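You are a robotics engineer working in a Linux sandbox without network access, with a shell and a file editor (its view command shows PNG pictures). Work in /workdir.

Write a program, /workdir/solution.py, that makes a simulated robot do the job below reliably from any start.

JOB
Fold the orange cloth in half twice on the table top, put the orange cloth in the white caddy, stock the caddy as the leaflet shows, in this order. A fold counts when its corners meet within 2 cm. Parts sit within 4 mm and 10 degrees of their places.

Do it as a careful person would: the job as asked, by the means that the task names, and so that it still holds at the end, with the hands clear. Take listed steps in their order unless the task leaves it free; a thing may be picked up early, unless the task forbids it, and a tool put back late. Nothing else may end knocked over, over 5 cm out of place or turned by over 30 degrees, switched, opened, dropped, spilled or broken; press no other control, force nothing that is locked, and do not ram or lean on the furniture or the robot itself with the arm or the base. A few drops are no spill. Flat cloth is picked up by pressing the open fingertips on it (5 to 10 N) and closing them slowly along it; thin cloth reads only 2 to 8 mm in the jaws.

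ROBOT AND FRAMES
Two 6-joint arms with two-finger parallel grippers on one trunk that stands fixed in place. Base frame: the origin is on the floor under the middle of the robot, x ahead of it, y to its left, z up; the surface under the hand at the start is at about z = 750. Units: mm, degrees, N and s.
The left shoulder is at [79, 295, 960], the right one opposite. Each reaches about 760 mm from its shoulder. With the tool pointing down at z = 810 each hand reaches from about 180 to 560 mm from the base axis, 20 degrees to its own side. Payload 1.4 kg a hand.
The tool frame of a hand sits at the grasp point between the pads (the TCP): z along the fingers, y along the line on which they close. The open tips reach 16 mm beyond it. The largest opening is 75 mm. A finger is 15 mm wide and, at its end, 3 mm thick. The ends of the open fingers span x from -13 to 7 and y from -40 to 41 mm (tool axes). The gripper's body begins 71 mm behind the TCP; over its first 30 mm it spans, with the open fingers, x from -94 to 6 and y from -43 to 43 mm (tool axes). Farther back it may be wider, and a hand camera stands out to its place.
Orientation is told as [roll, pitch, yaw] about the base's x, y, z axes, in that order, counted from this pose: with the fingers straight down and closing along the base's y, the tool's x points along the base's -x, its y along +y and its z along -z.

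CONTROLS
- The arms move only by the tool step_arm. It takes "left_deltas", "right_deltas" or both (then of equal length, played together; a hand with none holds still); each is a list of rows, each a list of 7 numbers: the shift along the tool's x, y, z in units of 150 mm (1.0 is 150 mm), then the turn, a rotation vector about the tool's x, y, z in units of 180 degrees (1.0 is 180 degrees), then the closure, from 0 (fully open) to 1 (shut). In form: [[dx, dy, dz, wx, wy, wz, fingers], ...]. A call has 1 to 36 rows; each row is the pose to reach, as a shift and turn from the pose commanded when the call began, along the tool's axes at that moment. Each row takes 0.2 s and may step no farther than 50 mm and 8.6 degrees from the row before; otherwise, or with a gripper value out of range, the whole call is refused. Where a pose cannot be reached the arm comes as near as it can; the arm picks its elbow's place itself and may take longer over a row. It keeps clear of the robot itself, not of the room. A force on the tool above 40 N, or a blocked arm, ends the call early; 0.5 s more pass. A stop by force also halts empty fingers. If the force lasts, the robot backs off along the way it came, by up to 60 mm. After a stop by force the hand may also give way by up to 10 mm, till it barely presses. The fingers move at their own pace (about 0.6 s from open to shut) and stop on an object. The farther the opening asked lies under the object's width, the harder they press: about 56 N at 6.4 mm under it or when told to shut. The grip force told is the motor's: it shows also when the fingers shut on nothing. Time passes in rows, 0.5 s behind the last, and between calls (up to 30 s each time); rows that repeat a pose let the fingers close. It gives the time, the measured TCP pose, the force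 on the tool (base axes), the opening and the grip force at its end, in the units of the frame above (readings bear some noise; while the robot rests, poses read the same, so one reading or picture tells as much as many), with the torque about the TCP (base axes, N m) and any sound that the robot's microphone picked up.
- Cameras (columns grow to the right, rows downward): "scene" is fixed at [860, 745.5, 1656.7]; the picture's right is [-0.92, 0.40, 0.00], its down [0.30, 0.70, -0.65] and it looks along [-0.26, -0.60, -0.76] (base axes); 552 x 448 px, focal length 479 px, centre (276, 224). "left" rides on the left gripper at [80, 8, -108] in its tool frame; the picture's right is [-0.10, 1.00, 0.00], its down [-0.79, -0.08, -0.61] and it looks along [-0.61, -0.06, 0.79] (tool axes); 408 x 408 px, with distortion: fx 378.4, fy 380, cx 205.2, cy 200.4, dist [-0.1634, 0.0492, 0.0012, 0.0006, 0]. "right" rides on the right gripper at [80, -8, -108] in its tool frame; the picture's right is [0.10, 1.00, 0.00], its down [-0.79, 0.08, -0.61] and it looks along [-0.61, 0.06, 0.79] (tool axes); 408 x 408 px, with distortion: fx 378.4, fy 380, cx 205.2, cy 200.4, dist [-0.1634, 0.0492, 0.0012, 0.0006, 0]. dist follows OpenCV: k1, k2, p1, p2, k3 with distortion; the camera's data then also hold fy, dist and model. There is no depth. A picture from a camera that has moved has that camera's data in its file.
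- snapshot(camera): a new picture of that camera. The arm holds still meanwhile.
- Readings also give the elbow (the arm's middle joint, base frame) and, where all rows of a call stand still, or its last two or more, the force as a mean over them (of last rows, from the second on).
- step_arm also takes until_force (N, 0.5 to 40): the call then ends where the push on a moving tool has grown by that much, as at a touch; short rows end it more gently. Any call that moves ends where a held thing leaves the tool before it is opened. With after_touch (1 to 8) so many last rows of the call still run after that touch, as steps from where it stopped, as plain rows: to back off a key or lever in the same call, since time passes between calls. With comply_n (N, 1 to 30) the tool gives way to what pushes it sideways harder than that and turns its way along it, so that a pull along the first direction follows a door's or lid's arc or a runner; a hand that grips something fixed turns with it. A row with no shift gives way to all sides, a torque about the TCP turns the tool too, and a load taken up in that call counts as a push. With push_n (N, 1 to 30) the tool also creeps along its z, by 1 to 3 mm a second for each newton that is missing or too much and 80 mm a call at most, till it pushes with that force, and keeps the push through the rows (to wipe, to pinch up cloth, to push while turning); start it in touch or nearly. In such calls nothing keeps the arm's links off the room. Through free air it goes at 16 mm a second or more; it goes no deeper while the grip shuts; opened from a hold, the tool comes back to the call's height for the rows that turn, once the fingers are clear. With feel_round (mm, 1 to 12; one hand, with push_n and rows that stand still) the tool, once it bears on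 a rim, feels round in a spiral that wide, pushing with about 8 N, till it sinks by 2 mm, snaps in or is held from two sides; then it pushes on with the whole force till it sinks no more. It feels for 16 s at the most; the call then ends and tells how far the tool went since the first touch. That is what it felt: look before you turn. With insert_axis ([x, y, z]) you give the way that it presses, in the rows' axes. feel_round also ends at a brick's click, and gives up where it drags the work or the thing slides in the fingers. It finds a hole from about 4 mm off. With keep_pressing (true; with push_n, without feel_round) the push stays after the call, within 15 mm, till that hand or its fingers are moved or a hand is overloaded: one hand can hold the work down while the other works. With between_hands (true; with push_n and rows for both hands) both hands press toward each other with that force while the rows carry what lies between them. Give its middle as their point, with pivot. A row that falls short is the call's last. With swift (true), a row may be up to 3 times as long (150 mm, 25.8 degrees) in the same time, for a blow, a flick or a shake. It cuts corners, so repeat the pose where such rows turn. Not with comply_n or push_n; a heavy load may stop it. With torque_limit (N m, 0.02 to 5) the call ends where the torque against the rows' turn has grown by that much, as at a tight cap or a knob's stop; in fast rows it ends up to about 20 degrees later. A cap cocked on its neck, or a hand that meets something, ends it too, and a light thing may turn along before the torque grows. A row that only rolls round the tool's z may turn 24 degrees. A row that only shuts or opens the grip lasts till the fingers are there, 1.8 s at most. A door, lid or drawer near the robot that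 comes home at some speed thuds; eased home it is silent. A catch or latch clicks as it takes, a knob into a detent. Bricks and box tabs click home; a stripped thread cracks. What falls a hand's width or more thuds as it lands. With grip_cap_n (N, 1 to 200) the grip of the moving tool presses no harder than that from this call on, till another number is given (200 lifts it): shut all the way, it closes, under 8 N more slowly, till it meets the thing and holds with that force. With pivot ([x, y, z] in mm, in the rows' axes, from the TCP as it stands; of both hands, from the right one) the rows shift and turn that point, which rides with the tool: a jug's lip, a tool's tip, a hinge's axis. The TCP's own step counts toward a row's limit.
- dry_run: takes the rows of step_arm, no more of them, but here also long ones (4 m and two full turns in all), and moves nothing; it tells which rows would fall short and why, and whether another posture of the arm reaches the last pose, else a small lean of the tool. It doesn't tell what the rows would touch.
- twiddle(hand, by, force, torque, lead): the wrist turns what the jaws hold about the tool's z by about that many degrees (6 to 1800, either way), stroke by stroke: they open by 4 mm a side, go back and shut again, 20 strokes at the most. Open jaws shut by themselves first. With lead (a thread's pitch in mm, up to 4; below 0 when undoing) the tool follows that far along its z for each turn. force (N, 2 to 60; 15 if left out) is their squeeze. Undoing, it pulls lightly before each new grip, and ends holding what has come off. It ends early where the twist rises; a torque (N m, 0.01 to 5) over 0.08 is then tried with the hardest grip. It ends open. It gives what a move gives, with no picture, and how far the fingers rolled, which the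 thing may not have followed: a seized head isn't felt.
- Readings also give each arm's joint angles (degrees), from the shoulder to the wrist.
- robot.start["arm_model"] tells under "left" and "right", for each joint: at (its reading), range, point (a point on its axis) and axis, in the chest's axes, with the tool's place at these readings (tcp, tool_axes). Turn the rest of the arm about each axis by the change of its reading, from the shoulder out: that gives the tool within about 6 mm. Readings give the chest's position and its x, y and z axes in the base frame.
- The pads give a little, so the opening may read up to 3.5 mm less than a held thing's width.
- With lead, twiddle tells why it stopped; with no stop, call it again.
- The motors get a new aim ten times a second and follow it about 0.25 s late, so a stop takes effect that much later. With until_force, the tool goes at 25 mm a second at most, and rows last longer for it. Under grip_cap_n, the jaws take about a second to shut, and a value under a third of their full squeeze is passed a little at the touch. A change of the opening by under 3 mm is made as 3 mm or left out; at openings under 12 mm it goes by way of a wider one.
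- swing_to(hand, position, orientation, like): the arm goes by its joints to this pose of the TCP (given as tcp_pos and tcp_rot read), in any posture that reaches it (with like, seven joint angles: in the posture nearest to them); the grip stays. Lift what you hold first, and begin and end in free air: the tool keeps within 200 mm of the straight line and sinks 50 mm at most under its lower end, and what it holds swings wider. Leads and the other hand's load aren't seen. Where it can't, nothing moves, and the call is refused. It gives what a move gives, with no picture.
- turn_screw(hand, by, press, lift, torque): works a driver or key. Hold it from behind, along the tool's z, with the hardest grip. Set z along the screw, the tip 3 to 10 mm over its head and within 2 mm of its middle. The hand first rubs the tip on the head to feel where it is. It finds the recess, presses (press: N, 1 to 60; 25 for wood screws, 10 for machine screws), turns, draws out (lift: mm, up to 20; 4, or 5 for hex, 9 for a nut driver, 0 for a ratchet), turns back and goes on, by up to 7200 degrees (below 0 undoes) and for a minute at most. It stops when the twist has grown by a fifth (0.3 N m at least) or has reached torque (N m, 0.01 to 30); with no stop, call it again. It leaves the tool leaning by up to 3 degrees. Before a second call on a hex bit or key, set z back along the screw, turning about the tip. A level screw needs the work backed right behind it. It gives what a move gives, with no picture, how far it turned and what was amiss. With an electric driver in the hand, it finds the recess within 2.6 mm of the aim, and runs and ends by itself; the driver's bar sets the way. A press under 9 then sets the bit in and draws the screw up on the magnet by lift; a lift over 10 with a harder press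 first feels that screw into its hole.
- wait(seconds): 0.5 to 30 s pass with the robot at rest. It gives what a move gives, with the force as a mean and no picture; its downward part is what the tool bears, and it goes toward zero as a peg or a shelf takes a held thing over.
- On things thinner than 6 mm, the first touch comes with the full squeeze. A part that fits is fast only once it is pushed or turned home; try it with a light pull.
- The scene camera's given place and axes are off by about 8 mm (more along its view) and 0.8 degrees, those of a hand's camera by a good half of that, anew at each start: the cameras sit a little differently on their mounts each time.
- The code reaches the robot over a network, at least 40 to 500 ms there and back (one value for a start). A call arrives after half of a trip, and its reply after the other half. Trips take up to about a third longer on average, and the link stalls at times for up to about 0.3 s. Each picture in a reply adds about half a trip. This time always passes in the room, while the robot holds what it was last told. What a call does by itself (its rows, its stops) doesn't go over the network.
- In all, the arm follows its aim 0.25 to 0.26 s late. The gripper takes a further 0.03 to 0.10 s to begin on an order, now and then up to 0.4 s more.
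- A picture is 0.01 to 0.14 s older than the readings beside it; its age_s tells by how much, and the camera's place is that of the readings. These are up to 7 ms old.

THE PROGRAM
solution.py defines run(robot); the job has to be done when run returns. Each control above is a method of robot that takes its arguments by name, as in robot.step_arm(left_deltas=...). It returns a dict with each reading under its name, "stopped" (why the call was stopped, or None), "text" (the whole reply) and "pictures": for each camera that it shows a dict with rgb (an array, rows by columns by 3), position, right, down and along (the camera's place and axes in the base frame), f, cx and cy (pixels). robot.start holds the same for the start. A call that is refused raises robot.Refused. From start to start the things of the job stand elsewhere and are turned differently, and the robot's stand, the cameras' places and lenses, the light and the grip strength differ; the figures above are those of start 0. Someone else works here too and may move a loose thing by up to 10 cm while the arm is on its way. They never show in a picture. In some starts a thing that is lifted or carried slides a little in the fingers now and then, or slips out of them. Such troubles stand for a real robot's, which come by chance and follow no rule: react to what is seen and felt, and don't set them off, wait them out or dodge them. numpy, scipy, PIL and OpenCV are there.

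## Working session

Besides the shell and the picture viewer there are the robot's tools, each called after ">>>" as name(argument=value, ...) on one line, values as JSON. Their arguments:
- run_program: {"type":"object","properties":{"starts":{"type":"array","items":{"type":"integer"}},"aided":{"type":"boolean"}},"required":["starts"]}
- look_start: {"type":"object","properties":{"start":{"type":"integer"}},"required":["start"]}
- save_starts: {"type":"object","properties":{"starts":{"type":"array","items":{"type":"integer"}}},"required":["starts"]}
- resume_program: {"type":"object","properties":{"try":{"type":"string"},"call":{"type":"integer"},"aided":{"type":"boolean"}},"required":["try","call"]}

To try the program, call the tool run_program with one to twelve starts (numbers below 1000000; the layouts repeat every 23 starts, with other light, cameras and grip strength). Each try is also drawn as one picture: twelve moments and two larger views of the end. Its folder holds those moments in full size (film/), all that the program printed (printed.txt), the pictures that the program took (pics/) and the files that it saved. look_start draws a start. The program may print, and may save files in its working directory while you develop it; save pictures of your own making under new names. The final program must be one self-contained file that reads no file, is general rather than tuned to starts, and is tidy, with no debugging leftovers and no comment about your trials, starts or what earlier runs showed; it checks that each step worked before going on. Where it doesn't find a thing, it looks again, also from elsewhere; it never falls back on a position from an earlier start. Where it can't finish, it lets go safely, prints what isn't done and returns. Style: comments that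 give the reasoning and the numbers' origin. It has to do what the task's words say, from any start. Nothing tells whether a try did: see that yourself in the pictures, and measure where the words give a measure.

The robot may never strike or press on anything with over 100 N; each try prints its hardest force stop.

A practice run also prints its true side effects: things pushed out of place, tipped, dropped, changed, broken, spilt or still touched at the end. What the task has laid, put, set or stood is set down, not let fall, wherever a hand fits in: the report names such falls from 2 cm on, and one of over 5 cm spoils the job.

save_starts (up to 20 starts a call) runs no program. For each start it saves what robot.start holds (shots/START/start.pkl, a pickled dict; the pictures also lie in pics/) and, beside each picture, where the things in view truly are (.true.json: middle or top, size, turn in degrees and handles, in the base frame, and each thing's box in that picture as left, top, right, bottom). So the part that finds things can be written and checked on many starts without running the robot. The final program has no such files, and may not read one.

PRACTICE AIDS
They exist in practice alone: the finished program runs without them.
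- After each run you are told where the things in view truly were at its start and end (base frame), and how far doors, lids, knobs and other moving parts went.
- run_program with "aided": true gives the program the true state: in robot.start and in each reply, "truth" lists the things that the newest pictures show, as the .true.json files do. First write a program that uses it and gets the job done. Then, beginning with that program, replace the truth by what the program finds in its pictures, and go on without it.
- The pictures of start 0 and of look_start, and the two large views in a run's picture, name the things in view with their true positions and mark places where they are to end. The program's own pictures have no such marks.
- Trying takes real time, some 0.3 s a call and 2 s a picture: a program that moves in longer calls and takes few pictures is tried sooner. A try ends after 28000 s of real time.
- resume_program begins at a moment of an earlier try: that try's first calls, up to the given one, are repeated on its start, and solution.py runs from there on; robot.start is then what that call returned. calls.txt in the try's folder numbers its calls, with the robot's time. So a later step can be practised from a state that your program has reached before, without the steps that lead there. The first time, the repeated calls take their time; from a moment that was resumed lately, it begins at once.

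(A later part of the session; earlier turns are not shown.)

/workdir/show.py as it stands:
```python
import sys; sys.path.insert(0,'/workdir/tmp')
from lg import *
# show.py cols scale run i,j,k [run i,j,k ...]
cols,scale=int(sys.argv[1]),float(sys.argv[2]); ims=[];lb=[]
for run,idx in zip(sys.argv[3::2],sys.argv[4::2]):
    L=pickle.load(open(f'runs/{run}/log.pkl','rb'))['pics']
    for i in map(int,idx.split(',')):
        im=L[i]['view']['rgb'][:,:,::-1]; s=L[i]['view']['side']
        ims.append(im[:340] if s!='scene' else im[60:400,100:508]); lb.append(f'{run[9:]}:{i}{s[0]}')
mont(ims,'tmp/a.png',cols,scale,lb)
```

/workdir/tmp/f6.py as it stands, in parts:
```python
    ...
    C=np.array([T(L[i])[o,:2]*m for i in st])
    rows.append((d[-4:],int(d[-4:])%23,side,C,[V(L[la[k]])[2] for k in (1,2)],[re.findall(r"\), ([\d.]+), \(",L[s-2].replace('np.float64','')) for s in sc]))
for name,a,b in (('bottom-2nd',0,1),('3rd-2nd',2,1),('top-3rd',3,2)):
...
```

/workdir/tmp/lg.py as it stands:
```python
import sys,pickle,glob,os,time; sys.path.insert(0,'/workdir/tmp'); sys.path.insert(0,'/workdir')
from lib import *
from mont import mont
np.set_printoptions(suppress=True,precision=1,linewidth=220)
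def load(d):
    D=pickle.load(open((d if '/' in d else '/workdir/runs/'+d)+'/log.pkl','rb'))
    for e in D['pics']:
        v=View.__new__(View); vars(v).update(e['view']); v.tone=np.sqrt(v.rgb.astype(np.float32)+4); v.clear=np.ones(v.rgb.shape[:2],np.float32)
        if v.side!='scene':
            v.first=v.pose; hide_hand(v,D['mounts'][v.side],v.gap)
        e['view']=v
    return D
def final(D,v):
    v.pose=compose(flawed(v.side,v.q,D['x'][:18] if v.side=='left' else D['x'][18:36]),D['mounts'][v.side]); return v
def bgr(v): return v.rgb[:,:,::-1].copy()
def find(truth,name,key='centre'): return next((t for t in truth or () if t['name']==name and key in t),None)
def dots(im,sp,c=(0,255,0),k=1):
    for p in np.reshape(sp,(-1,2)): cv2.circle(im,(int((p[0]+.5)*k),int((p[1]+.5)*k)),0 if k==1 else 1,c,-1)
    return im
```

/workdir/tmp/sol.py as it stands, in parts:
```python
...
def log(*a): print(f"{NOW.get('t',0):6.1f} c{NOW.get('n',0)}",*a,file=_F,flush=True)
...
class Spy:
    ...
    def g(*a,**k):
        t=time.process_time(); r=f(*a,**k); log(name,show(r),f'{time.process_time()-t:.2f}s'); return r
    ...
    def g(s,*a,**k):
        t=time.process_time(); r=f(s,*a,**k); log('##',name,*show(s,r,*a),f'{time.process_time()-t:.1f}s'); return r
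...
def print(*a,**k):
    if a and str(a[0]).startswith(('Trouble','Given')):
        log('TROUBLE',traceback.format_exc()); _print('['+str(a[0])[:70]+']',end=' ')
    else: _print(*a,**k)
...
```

```bash
cd /workdir; python tmp/f4.py 066; python tmp/f6.py 066 | grep -v "mean\|std"; for s in 2612 2620 2643 2635 2619; do echo == $s; grep -a "## scoop\|STATE scooped" runs/066_start$s/log.txt | sed 's/array//g; s/np.float64//g' | cut -c1-330; done
```

```text
fold 1
2612 -1 seen-true [nan nan] lying moved [-1.  2.] held-tip [-7. -6. 18.] hook [-21. -16.] fell [-11. -18.] off [-48. -86.] lying [185.  91.] jaws [26.  0.  1.]
2612 1 seen-true [nan nan] lying moved [1. 0.] held-tip [16. -3. -8.] hook [ 24. -10.] fell [ -4. -16.] off [ -54. -145.] lying [423. 133.] jaws [ 26. -40.   1.]
2619 -1 seen-true [-3.  0.] lying moved [0. 1.] held-tip [-16.  -6.  15.] hook [-25. -16.] fell [ -3. -10.] off [7. 2.] lying [161.   7.] jaws [26.  0.  1.]
2619 1 seen-true [-8. -3.] lying moved [0. 0.] held-tip [ 15. -11.  22.] hook [ 23. -17.] fell [ 14. -13.] off [-2. 11.] lying [401.  21.] jaws [ 27. -40.   1.]
2620 -1 seen-true [ 2. -0.] lying moved [0. 2.] held-tip [-25.  -9.  20.] hook [-24. -20.] fell [ -2. -15.] off [ 3. -3.] lying [170.  13.] jaws [26.  1.  1.]
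2620 1 seen-true [ 3. -3.] lying moved [2. 0.] held-tip [16. -4. 15.] hook [ 27. -16.] fell [  5. -35.] off [ -9. -10.] lying [407.  50.] jaws [ 27. -40.   1.]
2635 -1 seen-true [-1. -0.] lying moved [-2.  2.] held-tip [-18.  -6.  17.] hook [-24. -12.] fell [ -2. -12.] off [ 5. -3.] lying [161.   8.] jaws [26. -0.  1.]
2635 1 seen-true [-5. -2.] lying moved [-1.  2.] held-tip [17. -8. 21.] hook [ 23. -15.] fell [ 13. -16.] off [0. 2.] lying [400.  26.] jaws [ 27. -40.   1.]
2643 -1 seen-true [-0. -1.] lying moved [1. 5.] held-tip [-22.  -7.  16.] hook [-21. -16.] fell [  0. -11.] off [-2. -4.] lying [183.  11.] jaws [26.  0.  1.]
2643 1 seen-true [ 1. -6.] lying moved [ 0. -3.] held-tip [20. -5. 15.] hook [ 22. -17.] fell [  7. -32.] off [  0. -13.] lying [421.  43.] jaws [ 26. -40.   1.]
[[ -1.  -0.  -0.   2. -18.  -7.  17. -23. -16.  -4. -13.  -7. -19.]
 [ -2.  -3.   0.  -0.  17.  -6.  13.  24. -15.   7. -22. -13. -31.]]
[[ 1.  0.  1.  1.  6.  1.  2.  2.  2.  4.  3. 21. 34.]
 [ 5.  1.  1.  2.  2.  3. 11.  2.  2.  6.  9. 21. 58.]]
fold 2
2619 1 seen-true [ 3. -2.] lying moved [0. 0.] outer-tip [-22. -12.] inner-tip [-15. -20.] hook [ 24. -15.] fell [-7. -7.] off [-12.   3.] pre [-1. 12.] jaws [60. 42.  1.]
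2620 1 seen-true [ 4. -2.] lying moved [-1.  0.] outer-tip [-28.  -4.] inner-tip [ -8. -19.] hook [ 24. -17.] fell [ 0. -5.] off [-10.  13.] pre [ -5. -10.] jaws [60. 42.  1.]
2635 1 seen-true [3. 1.] lying moved [0. 0.] outer-tip [-20. -15.] inner-tip [-14. -23.] hook [25. -4.] fell [ 1. -5.] off [-1. -8.] pre [1. 5.] jaws [62. 42.  1.]
2643 1 seen-true [-2. -2.] lying moved [0. 0.] outer-tip [-29.   7.] inner-tip [-19.  -8.] hook [ 27. -14.] fell [ 4. -9.] off [-10.  20.] pre [ -7. -16.] jaws [61. 42.  1.]
[  2.  -1.  -0.   0. -25.  -6. -14. -18.  25. -12.  -0.  -6.  -8.   7.  -3.  -2.]
[ 2.  1.  0.  0.  4.  9.  4.  6.  1.  5.  4.  2.  4. 11.  3. 11.]
bottom-2nd         F1free  meas    scoop   laid    F2free  meas    scoop   laid    in
    2619 L20  1  -7, -2  -6, -1  -7, -1  -3, -2  -4, -2  -3, -2  -3, -4  -3, -2  -1,-15 [60. 42.] [ 62. -10.   1.]
    2620 L21  1  -3,  3  -2,  4  -2,  4  -2,  3  -2,  3  -1,  4   0,  0   0,  2  -2,  1 [60. 42.] [61. -0.  1.]
    2635 L13  1  -5,  3  -5,  4  -5,  4  -2,  3  -2,  3  -2,  3  -1,  1  -2,  3   1,  1 [62. 42.] [62.  0.  1.]
    2643 L21  1   2,  4   3,  3   3,  3   4,  3   4,  3   4,  3   5,  0   5,  1   8, -2 [61. 42.] [61.  0.  1.]
3rd-2nd         F1free  meas    scoop   laid    F2free  meas    scoop   laid    in
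    2619 L20  1 231, 17 234, -4 233,-13  -1,  0 -11, -7 -10, -7 -12, -9 -11,-11 -10,-10 [60. 42.] [ 62. -10.   1.]
    2620 L21  1 231, 18 239,-11 237, -8   8,  6  -6, -8  -7, -7 -12, -6 -12, -9 -10, -5 [60. 42.] [61. -0.  1.]
    2635 L13  1 236, 18 239, -6 234,-17   2, -8  -3,-14  -3,-14  -4,-12  -5,-17  -2,-14 [62. 42.] [62.  0.  1.]
    2643 L21  1 243, 13 242, -9 238, -3   0, 17   1,-13   2,-14   0, -5  -2,-12  -1,-14 [61. 42.] [61.  0.  1.]
top-3rd         F1free  meas    scoop   laid    F2free  meas    scoop   laid    in
    2619 L20  1   2,-11   1,-12  -2,  0  -7,  8  -5,  8  -5,  9  -5,  7  -6,  3  -3,  0 [60. 42.] [ 62. -10.   1.]
    2620 L21  1   9, 10   5, 10   5,  5 -20, 15  -6, 24  -4, 22   5, 18   4, 17  -1, 13 [60. 42.] [61. -0.  1.]
    2635 L13  1   0, -2  -1, -5  -2,  1  -6,  8   0,  9   0,  9   0,  6   0,  5   4,  1 [62. 42.] [62.  0.  1.]
    2643 L21  1   0, 13   7, 16   6,  5 -10, 15  -7, 36  -6, 35  -3, 17  -2, 21  -1, 21 [61. 42.] [61.  0.  1.]
== 2612
 152.8 c63 ## scoop False [('l', -1, ([40.,  0.,  1.]), 56.6, ([156.1,  -6.9,  34. ]), None), ('r', 1, ([ 30., -40.,   1.]), 73.3, ([370.7,   0.5,  27.3]), None)]
 152.8 c64 STATE scooped 19 T 141,-13,0 382,-17,-26 404,203,3 164,228,3
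 387.4 c158 ## scoop True [('l', -1, ([40.,  0.,  1.]), 2.9, ([156.2,  -1.2,   8.3]), ([-21. , -15.6])), ('r', 1, ([ 35., -40.,   1.]), 4.4, ([362.7,  -8.1,   6.1]), ([ 24.3, -10.5]))]
 387.4 c159 STATE scooped 42 T 150,-10,26 381,-4,-5 418,177,3 181,223,3
== 2620
 182.8 c69 ## scoop True [('l', -1, ([35.,  0.,  1.]), 2.9, ([165. ,  -1.6,   6.6]), ([-23.6, -19.6])), ('r', 1, ([ 25., -40.,   1.]), 4.2, ([359.4,  -2.7,  10.6]), ([ 26.7, -15.5]))]
 182.8 c70 STATE scooped 19 T 142,-14,26 375,-8,24 399,189,3 158,220,3
 323.1 c122 ## scoop True [('l', 1, ([ 30., -40.,  -1.]), 5.7, ([357.4,  -1.4,  15.3]), ([ 24.1, -16.6]))]
 323.1 c123 STATE scooped 35 T 134,-7,9 371,-15,28 376,-10,22 132,-3,3
 399.7 c155 ## scoop True [('l', -1, ([40.,  0.,  1.]), 8.5, ([171.6,   2.6,  24.1]), ([-46.5, -22.9]))]
 399.7 c156 STATE scooped 45 T 128,-7,34 116,-13,40 121,5,43 128,-7,27
== 2643
 136.4 c65 ## scoop True [('l', -1, ([35.,  0.,  1.]), 2.6, ([159.2,  -2.9,   7.2]), ([-21.3, -16.2])), ('r', 1, ([ 25., -40.,   1.]), 3.7, ([358.5,  -1.8,   5.1]), ([ 22.3, -17.1]))]
 136.4 c66 STATE scooped 19 T 140,-13,24 380,-6,19 394,201,3 154,222,3
 221.4 c104 ## scoop False [('l', 1, ([ 30., -40.,  -1.]), 75.0, ([362.8,   2.5,  33.1]), None)]
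 221.4 c105 STATE scooped 32 T 139,-9,9 377,-28,12 384,-12,9 142,-6,3
 278.6 c128 ## scoop True [('l', 1, ([ 30., -40.,  -1.]), 5.6, ([359.6,  -1.8,  14.4]), ([ 26.9, -14. ]))]
 278.6 c129 STATE scooped 38 T 137,-7,9 375,-10,22 381,-5,15 140,-4,3
 342.8 c162 ## scoop True [('l', -1, ([40.,  0.,  1.]), 8.7, ([189. ,   1.9,  24. ]), ([-44.2, -19.6]))]
 342.8 c163 STATE scooped 48 T 138,-13,31 138,-18,52 135,-1,35 143,-13,24
== 2635
 146.7 c63 ## scoop True [('l', -1, ([40.,  0.,  1.]), 2.5, ([160.9,  -2.9,   5. ]), ([-24.3, -12.5])), ('r', 1, ([ 30., -40.,   1.]), 3.0, ([365.4,  -2.4,   7.8]), ([ 23. , -15.2]))]
 146.7 c64 STATE scooped 20 T 143,-11,18 382,-12,29 391,218,3 153,228,3
 237.9 c107 ## scoop False [('l', 1, ([ 30., -40.,  -1.]), 75.0, ([353.4,   1.1,  34.6]), None)]
 237.9 c108 STATE scooped 33 T 133,-7,9 365,-33,35 365,-34,27 129,-3,3
 322.7 c141 ## scoop True [('l', 1, ([ 40., -40.,  -1.]), 4.6, ([355.8,  -6.2,  12.8]), ([25.2, -3.9]))]
 322.7 c142 STATE scooped 42 T 137,-7,9 371,-24,32 369,-23,28 132,-3,3
 368.8 c163 ## scoop True [('l', -1, ([45.,  0.,  1.]), 8.7, ([175.7,   1.7,  23.4]), ([-45. , -16.9]))]
 368.8 c164 STATE scooped 50 T 134,-6,28 130,-18,42 130,-12,45 133,-5,20
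== 2619
 234.1 c92 ## scoop True [('l', -1, ([35.,  0.,  1.]), 2.5, ([166.8,  -1.2,   6.5]), ([-25.3, -15.9])), ('r', 1, ([ 25., -40.,   1.]), 2.6, ([370. ,  -0.9,   6.9]), ([ 23.2, -16.8]))]
 234.1 c93 STATE scooped 26 T 152,-11,21 384,-13,30 397,216,3 156,226,3
 326.3 c131 ## scoop True [('l', 1, ([ 30., -40.,  -1.]), 4.5, ([357.3,  -2.3,  14.9]), ([ 23.7, -15.3]))]
 326.3 c132 STATE scooped 39 T 141,-1,10 374,-14,34 372,-14,29 134,-2,3
 398.8 c162 ## scoop True [('l', -1, ([ 40., -10.,   1.]), 8.2, ([153.8,   0.7,  25.3]), ([-44.6, -14. ]))]
 398.8 c163 STATE scooped 50 T 128,-6,32 116,-15,40 111,-8,45 125,-10,27
```

```bash
cd /workdir; for d in runs/065_* runs/066_*; do echo $d $(stat -c '%w | %y' $d/log.txt | sed 's/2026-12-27 //g; s/\.[0-9]* +0000//g') $(ls -t --time=mtime $d/pics | wc -l) $(tail -1 $d/log.txt | cut -c1-12); done; head -5 runs/066_start2612/calls.txt
```

```text
runs/065_start2583 14:46:11 | 15:15:08 338 1199.2 c531
runs/065_start2585 14:47:07 | 15:00:31 158 608.6 c282
runs/065_start2586 14:46:11 | 15:05:20 218 804.3 c412
runs/065_start2587 14:46:10 | 14:53:55 130 403.4 c191
runs/065_start2590 14:46:11 | 15:00:17 180 593.4 c320
runs/065_start2591 14:46:11 | 14:59:28 148 549.9 c276
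runs/065_start2596 14:47:08 | 15:05:54 238 711.2 c386
runs/065_start2597 14:46:10 | 15:02:41 202 699.5 c380
runs/066_start2612 16:05:21 | 16:36:06 238 911.7 c394
runs/066_start2619 16:05:22 | 16:18:13 116 422.1 c172
runs/066_start2620 16:05:23 | 16:19:12 106 424.4 c165
runs/066_start2635 16:05:23 | 16:18:31 116 390.0 c173
runs/066_start2643 16:05:23 | 16:18:17 112 363.7 c172
1 1.2 s swing_to
2 2.6 s swing_to
3 2.9 s snapshot
4 5.0 s step_arm
5 5.3 s snapshot
```

```bash
cd /workdir; awk '$1>84 && $1<392' runs/066_start2612/log.txt | grep -av "^ *File\|^    \| route \|vantage\|PIC\|see_edge\|corner (\|   go " | cut -c1-200
```

```text
  92.1 c40 ## measure [158.7  19.4 409.2  10.2] T 158,20,4 406,11,3 400,257,3 184,261,3 0.1s
  92.1 c40 ## choose 0.7 0.2s
 103.6 c43 ## has_moved False 0.0s
 103.6 c44 ## has_moved False 0.0s
 115.1 c50 ## drag [197.4  50.  372.8  43.5] [179.6  16.  355.1  16. ] 0.3s
 125.7 c53 ## measure [140.  -13.1 390.5 -19.2] T 140,-13,2 389,-19,-1 391,226,3 156,230,3 0.1s
 125.7 c53 ## choose 2.3 0.5s
 136.1 c58 ## has_moved False 0.0s
 149.5 c62   grip [('l', 0, 2.9), ('r', 0, 6.3)] {'grip_cap_n': 200} 
 152.8 c63 ## scoop False [('l', -1, array([40.,  0.,  1.]), 56.6, array([156.1,  -6.9,  34. ]), None), ('r', 1, array([ 30., -40.,   1.]), 73.3, array([370.7,   0.5,  27.3]), None)]
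 152.8 c64 STATE scooped 19 T 141,-13,0 382,-17,-26 404,203,3 164,228,3
 163.3 c67 ## measure [140.2 -13.1 383.  -23.6] T 141,-13,0 382,-18,-26 404,203,3 164,228,3 0.1s
 163.3 c67 ## choose 0.8 0.2s
 175.6 c70 ## has_moved False 0.0s
 175.6 c71 ## has_moved False 0.0s
 185.3 c76 ## drag [178.   16.  348.3  16. ] [178.5  17.6 348.6  25. ] 0.4s
 196.4 c79 ## measure [139.7 -12.8 383.7 -20.6] T 141,-13,0 384,-18,-23 404,203,3 164,228,3 0.1s
 196.4 c79 ## choose 0.8 0.2s
 208.2 c82 ## has_moved False 0.0s
 208.2 c83 ## has_moved False 0.0s
 224.2 c93 ## drag [177.3  16.  348.2  16. ] [178.6  17.  349.5  22.4] 0.4s
 235.1 c96 ## measure [140.8 -12.2 386.1 -19. ] T 141,-13,0 384,-18,-23 404,203,3 164,228,3 0.1s
 235.1 c96 ## choose 0.7 0.2s
 246.7 c99 ## has_moved False 0.0s
 246.7 c100 ## has_moved False 0.0s
 255.3 c104 ## drag [178.4  16.  350.2  16. ] [178.8  16.2 350.6  21. ] 0.4s
 265.9 c107 ## measure [141.2 -12.7 386.5 -19. ] T 141,-14,0 384,-18,-22 404,203,3 164,228,3 0.1s
 265.9 c107 ## choose 0.7 0.2s
 277.2 c110 ## has_moved False 0.0s
 277.2 c111 ## has_moved False 0.0s
 292.7 c121 ## drag [178.7  16.  350.5  16. ] [178.8  16.7 350.6  21. ] 0.4s
 303.5 c124 ## measure [139.5  -9.6 385.7 -19.2] T 139,-11,1 383,-18,-23 404,203,3 164,228,3 0.1s
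 303.5 c124 ## choose 0.7 0.2s
 314.8 c127 ## has_moved False 0.0s
 314.8 c128 ## has_moved False 0.0s
 325.7 c134 ## drag [177.6  18.  350.1  16. ] [179.   16.  351.4  20.8] 0.4s
 336.3 c137 ## measure [139.8 -11.2 385.5 -19.4] T 140,-12,1 384,-18,-23 404,203,3 164,228,3 0.1s
 336.3 c137 ## choose 0.7 0.2s
 347.6 c140 ## has_moved False 0.0s
 347.6 c141 ## has_moved False 0.0s
 357.3 c146 ## drag [177.7  16.6 349.8  16. ] [178.9  16.  350.9  21.2] 0.4s
 368.1 c149 ## measure [140.2 -11.5 387.1 -18.8] T 140,-12,1 384,-18,-23 404,203,3 164,228,3 0.1s
 368.1 c149 ## choose 1.6 0.6s
 378.6 c154 ## has_moved False 0.0s
 387.4 c158   grip [('l', 0, 2.9), ('r', 0, 4.4)] {'grip_cap_n': 200} 
 387.4 c158 ## scoop True [('l', -1, array([40.,  0.,  1.]), 2.9, array([156.2,  -1.2,   8.3]), array([-21. , -15.6])), ('r', 1, array([ 35., -40.,   1.]), 4.4, array([362.7,  -8.1,   6.1]), array([ 2
 387.4 c159 STATE scooped 42 T 150,-10,26 381,-4,-5 418,177,3 181,223,3
```

```bash
cd /workdir; cat > tmp/f7.py <<'EOF'
import sys,re,glob,numpy as np
np.set_printoptions(suppress=True,linewidth=250,precision=0)
def T(l): return np.array([[float(x) for x in c.split(',')] for c in l.split(' T ')[-1].split()[:4]])
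def V(l): return [np.array(x.replace(',',' ').split(),float) for x in re.findall(r'\[([^\[\]()]*)\]',l)]
out=[]
for d in sorted(sum([glob.glob(f'/workdir/runs/{r}_start*') for r in sys.argv[1:]],[])):
    L=[l.replace('array','').replace('np.float64','') for l in open(d+'/log.txt')]
    n=0
    for i,l in enumerate(L):
        if 'STATE free' in l: n+=1
        if '## scoop' in l and ' T ' in L[i+2]:
            me=max(k for k in range(i) if '## measure' in L[k]); g=[k for k in range(me,i) if 'grip [' in L[k] and 'grip_cap' in L[k]]
            gaps=re.findall(r"\('(.)', 0, ([\d.]+)\)",L[g[0]]) if g else None
            st=[L[k].split('] gap')[1][:60].strip() for k in range(me,i) if 'stopped' in L[k]]
            for k,m in enumerate(re.finditer(r"\('(.)', (-?1), \(\[([^\]]*)\]\)",l)):
                side=int(m[2]); M,S=T(L[me]),T(L[i+2]); a,b=((0,3),(1,2))[side>0]
                out.append((n,side,m[3].replace(',',''),d[-4:],'L%d'%(int(d[-4:])%23),m[1],'ok' if 'True' in l else 'NO',gaps and gaps[k][1],'before',M[a],'moved',(S-M)[a],(S-M)[b][:2],st))
for o in sorted(out,key=lambda o:o[:3]):
    if o[0]<2 and o[1]==1: print(*o)
EOF
python tmp/f7.py 061 064 065 066
```

```text
0 1  25. -10.   1. 2534 L4 r ok 3.1 before [391. -15.   1.] moved [-3.  8. 24.] [ 1. -1.] []
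0 1  25. -10.   1. 2557 L4 r ok 2.9 before [397. -14.   1.] moved [-2.  7. 19.] [1. 0.] []
0 1  25. -20.   1. 2546 L16 r ok 3.4 before [389. -20.  -2.] moved [-2. 10. 26.] [  7. -12.] []
0 1  25. -20.   1. 2569 L16 r ok 3.5 before [390. -18.  -2.] moved [-3.  8. 28.] [ 2. -5.] []
0 1  25. -40.   1. 2550 L20 r ok 3.3 before [389. -14.   1.] moved [-6.  5. 29.] [  7. -13.] []
0 1  25. -40.   1. 2551 L21 r ok 2.7 before [382. -18.  -1.] moved [-4.  9. 32.] [ 4. -8.] []
0 1  25. -40.   1. 2574 L21 r ok 3.4 before [382. -19.  -2.] moved [-3. 13. 30.] [  7. -12.] []
0 1  25. -40.   1. 2596 L20 r ok 3.3 before [389. -15.   1.] moved [-5.  8. 22.] [ 3. -7.] []
0 1  25. -40.   1. 2597 L21 r ok 2.9 before [388. -19.  -2.] moved [-5. 12. 33.] [ 3. -4.] []
0 1  25. -40.   1. 2619 L20 r ok 2.6 before [393. -18.  -1.] moved [-9.  5. 31.] [  8. -12.] []
0 1  25. -40.   1. 2620 L21 r ok 4.2 before [382. -18.  -1.] moved [-7. 10. 25.] [ 22. -39.] []
0 1  25. -40.   1. 2643 L21 r ok 3.7 before [378. -19.  -2.] moved [ 2. 13. 21.] [ 14. -25.] []
0 1  30. -30.   1. 2530 L0 r ok 2.9 before [393. -11.   2.] moved [-8. -5. 31.] [  9. -17.] []
0 1  30. -40.   1. 2543 L13 r ok 3.1 before [385. -18.  -1.] moved [-5.  7. 31.] [  5. -12.] []
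0 1  30. -40.   1. 2566 L13 r ok 2.6 before [388. -19.  -2.] moved [-12.   5.  41.] [  9. -19.] []
0 1  30. -40.   1. 2612 L13 r NO 6.3 before [389. -19.  -1.] moved [ -7.   2. -25.] [ 13. -23.] []
0 1  30. -40.   1. 2635 L13 r ok 3.0 before [385. -19.  -1.] moved [-3.  7. 30.] [ 5. -8.] []
0 1  35. -40.   1. 2612 L13 r ok 4.4 before [384. -18. -23.] moved [-3. 14. 18.] [ 14. -26.] []
0 1  40. -10.   1. 2536 L6 r ok 2.4 before [390. -16.   0.] moved [-2.  6. 17.] [0. 0.] []
0 1  40. -10.   1. 2559 L6 r ok 2.4 before [387. -20.  -2.] moved [-1.  5. 20.] [0. 0.] []
0 1  40. -30.   1. 2555 L2 r NO 32.9 before [392. -17.  -1.] moved [0. 0. 0.] [ 2. -2.] []
0 1  40. -30.   1. 2555 L2 r ok 2.6 before [392. -17.  -1.] moved [-1.  7. 23.] [ 2. -3.] []
0 1  40. -30.   1. 2565 L12 r ok 2.5 before [396. -11.   2.] moved [ 0.  4. 12.] [0. 1.] []
0 1  40. -30.   1. 2586 L10 r NO 29.6 before [388. -15.   1.] moved [-1.  2.  1.] [0. 0.] []
0 1  40. -30.   1. 2586 L10 r ok 3.0 before [388. -16.   0.] moved [-2.  2. 24.] [ 6. -9.] []
0 1  40. -30.   1. 2590 L14 r ok 2.8 before [399. -17.  -1.] moved [-2.  4. 25.] [ 2. -5.] []
0 1  40. -30.   1. 2591 L15 r ok 2.7 before [397. -13.   2.] moved [-4.  3. 21.] [ 5. -8.] []
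0 1  40. -40.   1. 2531 L1 r ok 2.3 before [386. -12.   2.] moved [-1.  3. 12.] [0. 0.] []
0 1  40. -40.   1. 2560 L7 r ok 3.4 before [384. -17.  -1.] moved [ 0.  7. 20.] [ 3. -6.] []
0 1  40. -40.   1. 2583 L7 r ok 2.5 before [387. -15.   1.] moved [-2.  8. 18.] [0. 0.] []
0 1  40. -40.   1. 2585 L9 r ok 2.6 before [386. -17.  -1.] moved [-2.  8. 25.] [ 0. -1.] []
1 1  30. -10.  -1. 2534 L4 l NO 3.9 before [391.  -3.  11.] moved [ 2. -1.  0.] [ 1. -2.] []
1 1  30. -10.  -1. 2546 L16 l ok 4.2 before [379. -11.  11.] moved [ 1.  8. 18.] [ 0. 15.] []
1 1  30. -10.  -1. 2569 L16 l ok 4.5 before [389. -24.  10.] moved [-1. 15. 29.] [-2. 17.] []
1 1  30. -20.  -1. 2534 L4 l NO None before [391.  -3.  11.] moved [0. 0. 0.] [0. 0.] []
1 1  30. -20.  -1. 2534 L4 l ok 4.1 before [393.  -8.  11.] moved [ 1.  5. 11.] [-2. 16.] []
1 1  30. -20.  -1. 2557 L4 l NO None before [390. -12.  10.] moved [0. 0. 0.] [0. 0.] []
1 1  30. -20.  -1. 2557 L4 l ok 4.3 before [390. -12.  10.] moved [ 0.  6. 19.] [-1. 13.] []
1 1  30. -40.  -1. 2550 L20 l ok 6.8 before [386.  -3.  10.] moved [-11. -18.  34.] [-7.  9.] []
1 1  30. -40.  -1. 2566 L13 l ok 4.6 before [382. -19.   8.] moved [-5.  3. 29.] [-5.  6.] []
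1 1  30. -40.  -1. 2574 L21 l ok 4.4 before [374. -16.  11.] moved [-6.  0. 25.] [-4.  5.] []
1 1  30. -40.  -1. 2596 L20 l NO 8.9 before [380. -21.  11.] moved [ -6. -14.   8.] [ -5. -10.] []
1 1  30. -40.  -1. 2596 L20 l NO None before [384. -22.   9.] moved [ -5. -10.   2.] [-7. -4.] ['38.9 stopped in row 10 (left hand): the held thing left the']
1 1  30. -40.  -1. 2596 L20 l NO None before [384. -18.  14.] moved [ -3. -12.  -9.] [-4. -7.] ['36.0 stopped in row 10 (left hand): the held thing left the']
1 1  30. -40.  -1. 2596 L20 l ok 7.6 before [386. -12.  15.] moved [-10. -10.  31.] [-5.  6.] []
1 1  30. -40.  -1. 2597 L21 l NO None before [389. -15.   9.] moved [0. 0. 0.] [0. 0.] []
1 1  30. -40.  -1. 2597 L21 l ok 4.3 before [384. -17.   9.] moved [-4.  4. 25.] [-5.  8.] []
1 1  30. -40.  -1. 2619 L20 l ok 4.5 before [379.  -9.  11.] moved [-5. -5. 23.] [-8.  7.] []
1 1  30. -40.  -1. 2620 L21 l ok 5.7 before [375. -20.   5.] moved [-4.  5. 23.] [-4.  0.] []
1 1  30. -40.  -1. 2635 L13 l NO 6.9 before [376. -18.  11.] moved [-11. -15.  24.] [-10. -13.] []
1 1  30. -40.  -1. 2643 L21 l NO 8.7 before [383. -19.   4.] moved [-6. -9.  8.] [ 0. -7.] []
1 1  30. -40.  -1. 2643 L21 l ok 5.6 before [380. -17.  -2.] moved [-5.  7. 24.] [-6. -4.] []
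1 1  35. -10.  -1. 2530 L0 l NO 2.5 before [376. -21.   9.] moved [ 2. -1.  0.] [ 0. -4.] []
1 1  35. -10.  -1. 2530 L0 l ok 4.9 before [378. -22.   9.] moved [-2.  5. 22.] [0. 5.] []
1 1  35. -10.  -1. 2536 L6 r ok 4.3 before [382. -20.  11.] moved [-1.  4. 24.] [0. 7.] []
1 1  35. -10.  -1. 2559 L6 r ok 6.0 before [381. -13.  12.] moved [-2.  6. 21.] [-2. 11.] []
1 1  35. -10.  -1. 2586 L10 l ok 5.6 before [383.  -4.  11.] moved [ 0.  2. 13.] [ 0. 11.] []
1 1  35. -10.  -1. 2590 L14 l ok 6.0 before [392. -22.   8.] moved [-4.  5. 32.] [-3.  4.] []
1 1  40. -10.  -1. 2531 L1 l ok 5.8 before [376. -12.  12.] moved [-1.  3. 24.] [-1.  7.] []
1 1  40. -10.  -1. 2555 L2 l ok 5.2 before [379. -10.  10.] moved [ 4.  0. 15.] [1. 5.] []
1 1  40. -10.  -1. 2560 L7 l ok 5.0 before [377. -15.  11.] moved [ 1.  2. 17.] [1. 3.] []
1 1  40. -10.  -1. 2583 L7 l ok 5.6 before [376. -10.  11.] moved [-2.  1. 17.] [-3.  7.] []
1 1  40. -10.  -1. 2585 L9 l ok 4.6 before [376. -14.  11.] moved [ 0.  2. 21.] [1. 8.] []
1 1  40. -10.  -1. 2591 L15 l ok 5.4 before [390. -23.  11.] moved [-3.  3. 23.] [-1.  3.] []
1 1  40. -40.  -1. 2635 L13 l ok 4.6 before [377. -14.  12.] moved [ -6. -10.  20.] [-7. -4.] []
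1 1  45. -10.  -1. 2583 L7 l NO 2.3 before [371.  -5.  11.] moved [4. 2. 0.] [4. 3.] []
```

```bash
cd /workdir; awk '$1>125 && $1<153' runs/066_start2612/log.txt | grep -av "^ *File\|^    \| route \|vantage" | cut -c1-200; awk '$1>387 && $1<452' runs/066_start2612/log.txt | grep -av "^ *File\|^    \| route \|vantage\|see_edge" | cut -c1-200
```

```text
 125.7 c52   go l 15 [297.6   1.  182.5] e [-1.  -1.5  0.3] [-0.3  0.1  0.3] F [-0.9  0.5  0.1] gap 74.7  
 125.7 c53 PIC 15 left measure
 125.7 c53 see_edge True 0.01s
 125.7 c53 corner (-1,) [140.  -13.1]
 125.7 c53 corner (1,) [390.5 -19.2]
 125.7 c53 ## measure [140.  -13.1 390.5 -19.2] T 140,-13,2 389,-19,-1 391,226,3 156,230,3 0.1s
 125.7 c53 ## choose 2.3 0.5s
 130.5 c54   go l 16 [158.2  -7.8  79.1] e [1.4 3.6 0.9] [ 1.2 -0.1 -0.3] F [ 0.3  1.  -0.7] gap 56.6  
 136.1 c55   go r 24 [369.7  -4.8  74.9] e [-5.2 -1.1 -3.2] [-1.1  0.4  0.9] F [-0.4 -0.1  0.2] gap 73.0  
 136.1 c56 PIC 16 left scoop
 136.1 c56 see_edge False 0.00s
 136.1 c56 corner (-1,) [134.5 -14.2]
 136.1 c56 corner (1,) None
 136.1 c57 PIC 17 right scoop
 136.1 c57 see_edge True 0.01s
 136.1 c57 corner (-1,) [122.7  -8.8]
 136.1 c57 corner (1,) None
 136.1 c58 PIC 18 right g
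 136.1 c58 ## has_moved False 0.0s
 139.3 c59   go l 7 [156.7 -10.6  -4.6] e [-1.4 -0.2 -0.8] [0.1 0.  0.1] F [ 0.3 -0.1  1. ] gap 56.6  
 139.3 c59   go r 7 [370.2   0.8  -2.3] e [ 0.2 -1.6  1.5] [-0.1  0.3 -0.3] F [-1.  -2.6  0.6] gap 73.0  
 142.1 c60   go l 10 [154.4   6.   11.5] e [2.2 1.9 1.7] [ 0.6 -0.4 -0.3] F [-1.  -0.5 -1.4] gap 17.7  
 142.1 c60   go r 10 [369.7   4.4   2.9] e [-1.8 -1.1 -6.7] [-0.6  0.2  0.3] F [-0.6 -1.4 -0.9] gap 23.4  
 143.5 c61   go l 3 [156.8  -2.    6. ] e [-0.  -0.4 -1. ] [ 0.4 -0.   0.2] F [ 0.5 -0.8  1.2] gap 7.2  
 143.5 c61   go r 3 [368.   -1.2   4.6] e [ 0.8  0.5 -2.4] [-0.   0.1  0.1] F [ 0.8  2.3 -0.6] gap 10.6  
 149.5 c62   grip [('l', 0, 2.9), ('r', 0, 6.3)] {'grip_cap_n': 200} 
 152.8 c63   go l 13 [156.1  -6.9  34. ] e [-0.6  0.3  0.8] [ 0.3 -0.   0. ] F [ 0.4 -0.6 -1.9] gap 56.6  
 152.8 c63   go r 13 [370.7   0.5  27.3] e [-2.9 -2.1 -5.8] [-0.4  0.4  0.3] F [ 0.4  0.7 -1. ] gap 73.3  
 152.8 c63 ## scoop False [('l', -1, array([40.,  0.,  1.]), 56.6, array([156.1,  -6.9,  34. ]), None), ('r', 1, array([ 30., -40.,   1.]), 73.3, array([370.7,   0.5,  27.3]), None)]
 152.8 c64 PIC 19 left scoop
 152.8 c64 STATE scooped 19 T 141,-13,0 382,-17,-26 404,203,3 164,228,3
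 387.4 c158   grip [('l', 0, 2.9), ('r', 0, 4.4)] {'grip_cap_n': 200} 
 387.4 c158 ## scoop True [('l', -1, array([40.,  0.,  1.]), 2.9, array([156.2,  -1.2,   8.3]), array([-21. , -15.6])), ('r', 1, array([ 35., -40.,   1.]), 4.4, array([362.7,  -8.1,   6.1]), array([ 2
 387.4 c159 PIC 42 left scoop
 387.4 c159 STATE scooped 42 T 150,-10,26 381,-4,-5 418,177,3 181,223,3
 389.8 c160   go l 6 [155.9 -10.8  46.8] e [0.9 0.2 1.7] [ 0.3 -1.1 -0.1] F [-1.1 -0.3 -1.9] gap 2.9  
 389.8 c160   go r 6 [363.5  -7.7  44. ] e [ 4.1 -1.6 -1. ] [-0.7 -1.1 -0.3] F [ 0.2 -0.1 -0.5] gap 4.4  
 394.0 c161   go l 17 [153.7 -43.4 112.8] e [1.5 2.4 2.7] [ 0.2 -0.5 -0.3] F [0.5 0.  1.3] gap 2.9  
 394.0 c161   go r 17 [361.4 -42.6 112.5] e [2.3 0.3 2.4] [ 0.2 -0.6 -0.3] F [0.4 0.9 1.1] gap 4.4  
 398.6 c162   go l 18 [155.9 135.9  84.9] e [ 1.   0.2 -0.1] [ 0.3  0.1 -0.1] F [ 3.   0.9 -0.9] gap 2.9  
 398.6 c162   go r 18 [359.3 136.1  86.1] e [1.  2.4 1. ] [ 0.3 -0.6  0.1] F [ 2.5  3.4 -0.3] gap 4.4  
 400.8 c163   go l 7 [155.7  88.6  73.7] e [0.9 0.5 1.7] [ 0.1 -0.5 -0.2] F [-2.2 -1.5  0.8] gap 2.7  
 400.8 c163   go r 7 [363.   87.2  72.8] e [ 4.3 -0.2  0.7] [-0.2 -1.3 -0.3] F [-1.7 -2.3 -0.5] gap 4.4  
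 400.8 c164 PIC 43 left g
 400.8 c164 ## rim_below 172 T 148,86,93 383,87,63 428,90,9 197,24,3 0.0s
 400.8 c165 PIC 44 right g
 400.8 c165 ## rim_below 201 T 148,86,93 383,87,63 428,90,9 197,24,3 0.0s
 400.8 c165 corner (-1,) None
 400.8 c165 corner (1,) None
 403.2 c166   go l 4 [152.9  67.8  67.3] e [ 4.1  3.1 -0.7] [ 0.6 -0.6 -0. ] F [ 1.9  2.3 -0.5] gap 2.7  
 403.2 c166   go r 4 [360.3  61.1  67.6] e [ 2.3  2.3 -0.6] [ 0.6 -0.8 -0.1] F [ 3.1  3.3 -0.6] gap 4.4  
 403.2 c167 PIC 45 left g
 403.2 c167 ## rim_below 144 T 145,65,87 379,61,58 428,90,9 197,24,3 0.0s
 403.2 c168 PIC 46 right g
 403.2 c168 ## rim_below 163 T 145,65,87 379,60,58 428,90,9 197,24,3 0.0s
 403.2 c168 corner (-1,) None
 403.2 c168 corner (1,) None
 405.8 c169   go l 5 [155.6  34.1  56.4] e [0.4 0.6 0.4] [-0.1 -0.2  0. ] F [ 1.8  0.8 -0.5] gap 2.7  
 405.8 c169   go r 5 [362.7  30.5  56.2] e [1.9 0.1 0.2] [ 0.1 -0.3 -0.1] F [ 1.9  4.  -0.9] gap 4.4  
 405.8 c170 PIC 47 left g
 405.8 c170 ## rim_below 110 T 148,33,77 381,31,46 428,90,9 197,24,3 0.0s
 405.8 c171 PIC 48 right g
 405.8 c171 ## rim_below 0 T 148,33,77 381,31,46 428,90,9 197,24,3 0.0s
 405.8 c171 corner (-1,) None
 405.8 c171 corner (1,) None
 405.8 c171 ## seek {} 0.3s
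 410.8 c172   go l 17 [157.3 131.   80.4] e [-3.6 -1.1 -4.4] [-0.1  1.4  0.1] F [1.9 0.7 0.4] gap 2.7  
 410.8 c172   go r 17 [362.  130.9  81. ] e [-3.8 -0.2 -3.9] [0.  1.5 0. ] F [2.5 3.6 0. ] gap 4.4  
 413.0 c173   go l 6 [155.7  88.8  72. ] e [1.2 0.5 0. ] [-0.  -0.1  0. ] F [-2.1 -1.3 -1.1] gap 2.7  
 413.0 c173   go r 6 [363.   85.   73.8] e [ 2.2 -0.2  1.8] [-0.1 -0.6 -0.4] F [-2.5 -2.9  0.8] gap 4.4  
 413.0 c174 PIC 49 left g
 413.0 c174 ## rim_below 132 T 148,86,91 379,79,65 425,106,9 191,53,3 0.0s
 413.0 c175 PIC 50 right g
 413.0 c175 ## rim_below 136 T 148,86,91 379,79,65 425,106,9 191,53,3 0.0s
 413.0 c175 corner (-1,) None
 413.0 c175 corner (1,) None
 415.3 c176   go l 4 [156.2  65.3  68.3] e [1.6 0.  0.3] [-0.  -0.3  0.1] F [1.  0.7 0. ] gap 2.7  
 415.3 c176   go r 4 [361.7  60.2  69.6] e [1.5 1.  1.6] [ 0.4 -0.6 -0.2] F [ 2.   4.2 -0.3] gap 4.4  
 415.3 c177 PIC 51 left g
 415.3 c177 ## rim_below 115 T 148,63,87 379,56,60 425,106,9 191,53,3 0.0s
 415.3 c178 PIC 52 right g
 415.3 c178 ## rim_below 0 T 148,63,87 378,56,60 425,106,9 191,53,3 0.0s
 415.3 c178 corner (-1,) None
 415.3 c178 corner (1,) None
 417.8 c179   go l 5 [156.3  33.9  56.1] e [ 0.2 -0.1  0. ] [-0.1 -0.4 -0.1] F [ 1.9  1.6 -0.2] gap 2.7  
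 417.8 c179   go r 5 [362.   30.3  57.1] e [1.8 0.7 1.1] [ 0.3 -0.1 -0.1] F [ 2.2  3.8 -0.8] gap 4.4  
 417.8 c180 PIC 53 left g
 417.8 c180 ## rim_below 112 T 149,32,75 378,26,48 425,106,9 191,53,3 0.0s
 417.8 c181 PIC 54 right g
 417.8 c181 ## rim_below 0 T 148,32,75 378,26,48 425,106,9 191,53,3 0.0s
 417.8 c181 corner (-1,) None
 417.8 c181 corner (1,) None
 417.8 c181 ## seek {} 0.3s
 417.8 c181   contrive {'r': (([362., 178., 180.]), ([ 6., -1., -1.]), 0.0)}
 424.2 c182   go l 21 [157.3 130.8  82. ] e [-3.8 -1.2 -2.8] [0.2 1.7 0.2] F [0.3 0.1 1.2] gap 2.7  
 424.2 c182   go r 21 [360.8 131.5  83.6] e [-3.2  1.  -1.2] [ 0.2  1.3 -0. ] F [ 2.4  2.9 -0.6] gap 4.4  
 426.2 c183   go l 6 [155.3  89.2  72.5] e [1.5 0.8 0.5] [ 0.1 -0.4  0.1] F [-2.2 -1.   0.4] gap 2.7  
 426.2 c183   go r 6 [363.   83.7  73.4] e [ 1.  -0.2  1.4] [-0.2 -0.6 -0.2] F [-3.  -3.8 -0.8] gap 4.4  
 426.2 c184 PIC 55 left g
 426.2 c184 ## rim_below 114 T 148,86,91 380,78,64 423,134,9 185,92,3 0.0s
 426.2 c185 PIC 56 right g
 426.2 c185 ## rim_below 0 T 148,86,91 380,77,64 423,134,9 185,92,3 0.0s
 426.2 c185 corner (-1,) None
 426.2 c185 corner (1,) None
 428.5 c186   go l 4 [155.4  64.4  67.9] e [ 0.7  0.7 -0.2] [ 0.1 -0.2  0.2] F [ 1.   1.7 -0.4] gap 2.7  
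 428.5 c186   go r 4 [360.9  61.1  68.9] e [2.5 1.7 0.8] [ 0.5 -0.4 -0.1] F [ 3.1  4.  -0.1] gap 4.4  
 428.5 c187 PIC 57 left g
 428.5 c187 ## rim_below 114 T 148,62,86 378,57,58 423,134,9 185,92,3 0.0s
 428.5 c188 PIC 58 right g
 428.5 c188 ## rim_below 0 T 148,62,86 377,56,59 423,134,9 185,92,3 0.0s
 428.5 c188 corner (-1,) None
 428.5 c188 corner (1,) None
 431.0 c189   go l 5 [156.6  34.2  56.6] e [ 0.5 -0.4  0.5] [ 0.  -0.2  0.2] F [ 2.8  0.9 -0.1] gap 2.7  
 431.0 c189   go r 5 [361.9  29.5  57.2] e [0.8 0.8 1.1] [ 0.5 -0.5 -0.2] F [ 2.6  2.9 -0.7] gap 4.4  
 431.0 c190 PIC 59 left g
 431.0 c190 ## rim_below 114 T 149,32,76 379,25,47 423,133,9 185,91,3 0.0s
 431.0 c191 PIC 60 right g
 431.0 c191 ## rim_below 0 T 149,32,76 379,25,47 423,133,9 185,91,3 0.0s
 431.0 c191 corner (-1,) None
 431.0 c191 corner (1,) None
 431.0 c191 ## seek {} 0.3s
 435.4 c192   go l 14 [155.9  29.1   9.8] e [-4.2 -4.5 -2. ] [-0.6  1.4 -0. ] F [-0.2 -0.6  1.1] gap 2.7  
 435.4 c192   go r 14 [356.5   6.6  10.1] e [-3.6  1.2 -1.8] [0.3 1.6 0.2] F [0.6 0.3 0.9] gap 4.4  
 436.6 c193   go l 2 [154.2  30.6  10.5] e [-2.8 -2.8 -1.4] [-0.5  1.1 -0. ] F [-0.1 -1.   0.6] gap 2.7  
 436.6 c193   go r 2 [357.1   6.6   9.5] e [-3.7  0.6 -2.4] [0.1 1.3 0.2] F [ 1.5  2.7 -0.2] gap 4.4  
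 436.6 c194 PIC 61 left let_go
 436.6 c194 STATE laid [(([154.2,  30.6,  10.5]), ([-21. , -15.6]), ([25.9,  0.5,  1. ])), (([357.1,   6.6,   9.5]), ([ 24.3, -10.5]), ([ 25.6, -40.2,   1. ]))] 61 T 147,25,29 373,4,2 424,133,7 184,93
 440.4 c195   go l 13 [152.4  -0.   71.7] e [-1.2  0.5  0.2] [-0.   0.2  0.1] F [ 0.6  0.2 -1.8] gap 50.9  
 440.4 c195   go r 13 [358.5 -20.7  69.2] e [ 1.1 -1.4 -1.6] [-0.3  0.2 -0.2] F [-0.4  0.6 -1.9] gap 52.1  
 440.4 c196 PIC 62 left let_go
 440.4 c196 STATE free 62 T 136,7,3 369,-12,-39 423,133,8 184,93,3
 440.4 c196 ## lay {-1: array([130.2,  10. ]), 1: array([382.1,  -8. ])} 0.2s
 446.3 c197   go r 24 [1077.5  -60.6  239.4] e [0.8 3.5 5. ] [-0.3 -0.9 -0.3] F [ 1.9 -0.7 -0.1] gap 52.1  
 451.1 c198   go l 18 [229.6 -37.1 231.5] e [-2.7 -0.4 -0.1] [ 0.2  0.5 -0. ] F [-0.1  0.1 -1.7] gap 75.0  
 451.1 c199 PIC 63 left measure
 451.1 c199 corner (-1,) [136.3   9.1]
 451.1 c199 corner (1,) [376.7 -17.5]
 451.1 c199 ## measure [136.3   9.1 376.7 -17.5] T 136,7,3 369,-13,-39 423,133,8 184,93,3 0.1s
 451.1 c199 @@ F1 0 [98, 156]
 451.1 c199 TROUBLE Traceback (most recent call last):
 451.1 c199 ## choose 179.2 0.4s
 451.1 c199 ## choose 141691.2 0.3s
 451.1 c199 ## choose 161.5 0.3s
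 451.1 c199 ## choose 146248.8 0.3s
 451.1 c199 ## choose 144.7 0.3s
 451.1 c199 ## choose 147006.0 0.3s
 451.1 c199 ## plan_turn 22.0 179.2 -1 left [45. 40.  1.] [ 30.  -27.4  -1. ] 2.0s
 451.1 c199 ## choose 20.6 0.4s
 451.1 c199 ## choose 180152.7 0.3s
 451.1 c199 ## choose 32.0 0.3s
 451.1 c199 ## choose 178550.0 0.3s
 451.1 c199 ## choose 46.5 0.3s
 451.1 c199 ## choose 174679.4 0.3s
 451.1 c199 ## plan_turn 22.0 20.6 1 left [ 30. -30.  -1.] [70. 42.  1.] 2.0s
```

```bash
cd /workdir; cat > tmp/f8.py <<'EOF'
import sys,re,glob,numpy as np
np.set_printoptions(suppress=True,linewidth=250,precision=0)
def T(l): return np.array([[float(x) for x in c.split(',')] for c in l.split(' T ')[-1].split()[:4]])
def V(l): return [np.array(x.replace(',',' ').split(),float) for x in re.findall(r'\[([^\[\]()]*)\]',l)]
out=[]
for d in sorted(sum([glob.glob(f'/workdir/runs/{r}_start*') for r in sys.argv[1:]],[])):
    L=[l.replace('array','').replace('np.float64','') for l in open(d+'/log.txt')]
    n=0
    for i,l in enumerate(L):
        if 'STATE free' in l: n+=1
        if '## scoop' in l and ' T ' in L[i+2]:
            me=max(k for k in range(i) if '## measure' in L[k]); g=[k for k in range(me,i) if 'grip [' in L[k] and 'grip_cap' in L[k]]
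            if not g: continue
            gaps=re.findall(r"\('(.)', 0, ([\d.]+)\)",L[g[0]])
            for k,m in enumerate(re.finditer(r"\('(.)', (-?1), \(\[([^\]]*)\]\)",l)):
                side=int(m[2]); M,S=T(L[me]),T(L[i+2]); a,b=((0,3),(1,2))[side>0]
                go=[V(x)[1] for x in L[me:g[0]] if f'go {m[1]}' in x][-3:]; j=np.array(m[3].replace(',','').split(),float)
                mm=V(L[me])[0].reshape(2,2)[int(side>0)]
                out.append((n,j[0],j[1],d[-4:],m[1],'gap',gaps[k][1],'y0',M[a,1],M[b,1] if n else '','seen',round(mm[1]),'e',*[x[1:] for x in go],'moved',(S-M)[a],(S-M)[b][:2]))
for o in sorted(out,key=lambda o:o[:3]):
    if o[0]<2 and o[1]<=35 and o[2]<=-20: print(*o)
EOF
python tmp/f8.py 061 064 065 066; python show.py 4 1 066_start2612 17,19,42,44 066_start2620 19,35 066_start2643 19,32
```

```text
0 25.0 -40.0 2550 r gap 3.3 y0 -14.0  seen -15 e [-3. -2.] [-1. -2.] [1. 2.] moved [-6.  5. 29.] [  7. -13.]
0 25.0 -40.0 2551 r gap 2.7 y0 -18.0  seen -18 e [-1.  2.] [ 1. -1.] [2. 1.] moved [-4.  9. 32.] [ 4. -8.]
0 25.0 -40.0 2574 r gap 3.4 y0 -19.0  seen -19 e [-5. -2.] [ 2. -0.] [2. 2.] moved [-3. 13. 30.] [  7. -12.]
0 25.0 -40.0 2596 r gap 3.3 y0 -15.0  seen -15 e [-4. -4.] [-2. -3.] [1. 1.] moved [-5.  8. 22.] [ 3. -7.]
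0 25.0 -40.0 2597 r gap 2.9 y0 -19.0  seen -19 e [1. 2.] [1. 1.] [3. 3.] moved [-5. 12. 33.] [ 3. -4.]
0 25.0 -40.0 2619 r gap 2.6 y0 -18.0  seen -18 e [-0.  1.] [-4. -7.] [ 1. -1.] moved [-9.  5. 31.] [  8. -12.]
0 25.0 -40.0 2620 r gap 4.2 y0 -18.0  seen -18 e [2. 4.] [-1. -8.] [ 2. -1.] moved [-7. 10. 25.] [ 22. -39.]
0 25.0 -40.0 2643 r gap 3.7 y0 -19.0  seen -19 e [5. 6.] [-0. -5.] [-0. -3.] moved [ 2. 13. 21.] [ 14. -25.]
0 25.0 -20.0 2546 r gap 3.4 y0 -20.0  seen -20 e [0. 1.] [4. 1.] [2. 0.] moved [-2. 10. 26.] [  7. -12.]
0 25.0 -20.0 2569 r gap 3.5 y0 -18.0  seen -18 e [0. 1.] [ 2. -1.] [2. 2.] moved [-3.  8. 28.] [ 2. -5.]
0 30.0 -40.0 2543 r gap 3.1 y0 -18.0  seen -18 e [-2. -0.] [ 1. -1.] [ 1. -1.] moved [-5.  7. 31.] [  5. -12.]
0 30.0 -40.0 2566 r gap 2.6 y0 -19.0  seen -18 e [2. 3.] [-1. -6.] [2. 3.] moved [-12.   5.  41.] [  9. -19.]
0 30.0 -40.0 2612 r gap 6.3 y0 -19.0  seen -19 e [-2.  2.] [-1. -7.] [ 0. -2.] moved [ -7.   2. -25.] [ 13. -23.]
0 30.0 -40.0 2635 r gap 3.0 y0 -19.0  seen -18 e [2. 4.] [ 0. -3.] [-0. -2.] moved [-3.  7. 30.] [ 5. -8.]
0 30.0 -30.0 2530 r gap 2.9 y0 -11.0  seen -12 e [1. 2.] [ 0. -3.] [5. 5.] moved [-8. -5. 31.] [  9. -17.]
0 35.0 -40.0 2612 r gap 4.4 y0 -18.0  seen -19 e [8. 8.] [-1. -7.] [-1. -3.] moved [-3. 14. 18.] [ 14. -26.]
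1 30.0 -40.0 2550 l gap 6.8 y0 -3.0 -20.0 seen -18 e [-4. -2.] [ 2. -2.] [0. 0.] moved [-11. -18.  34.] [-7.  9.]
1 30.0 -40.0 2566 l gap 4.6 y0 -19.0 -18.0 seen -17 e [-1. -1.] [-2. -1.] [3. 1.] moved [-5.  3. 29.] [-5.  6.]
1 30.0 -40.0 2574 l gap 4.4 y0 -16.0 -20.0 seen -19 e [-4. -1.] [-2. -1.] [0. 0.] moved [-6.  0. 25.] [-4.  5.]
1 30.0 -40.0 2596 l gap 8.9 y0 -21.0 -21.0 seen -16 e [-2. -2.] [3. 0.] [4. 1.] moved [ -6. -14.   8.] [ -5. -10.]
1 30.0 -40.0 2596 l gap 7.6 y0 -12.0 -18.0 seen -17 e [-2. -1.] [1. 0.] [2. 0.] moved [-10. -10.  31.] [-5.  6.]
1 30.0 -40.0 2597 l gap 4.3 y0 -17.0 -21.0 seen -18 e [9. 6.] [0. 5.] [4. 4.] moved [-4.  4. 25.] [-5.  8.]
1 30.0 -40.0 2619 l gap 4.5 y0 -9.0 -21.0 seen -20 e [-4. -1.] [ 0. -0.] [1. 1.] moved [-5. -5. 23.] [-8.  7.]
1 30.0 -40.0 2620 l gap 5.7 y0 -20.0 -10.0 seen -20 e [-4. -0.] [-1. -1.] [ 1. -0.] moved [-4.  5. 23.] [-4.  0.]
1 30.0 -40.0 2635 l gap 6.9 y0 -18.0 -21.0 seen -18 e [-2. -2.] [-0. -0.] [2. 0.] moved [-11. -15.  24.] [-10. -13.]
1 30.0 -40.0 2643 l gap 8.7 y0 -19.0 -5.0 seen -15 e [-4. -1.] [-2.  1.] [2. 1.] moved [-6. -9.  8.] [ 0. -7.]
1 30.0 -40.0 2643 l gap 5.6 y0 -17.0 -1.0 seen -18 e [-1. -2.] [ 1. -1.] [4. 0.] moved [-5.  7. 24.] [-6. -4.]
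1 30.0 -20.0 2534 l gap 4.1 y0 -8.0 -25.0 seen -22 e [-0. -1.] [-4.  1.] [0. 1.] moved [ 1.  5. 11.] [-2. 16.]
1 30.0 -20.0 2557 l gap 4.3 y0 -12.0 -22.0 seen -21 e [ 3. -1.] [-2.  1.] [-1.  2.] moved [ 0.  6. 19.] [-1. 13.]
```

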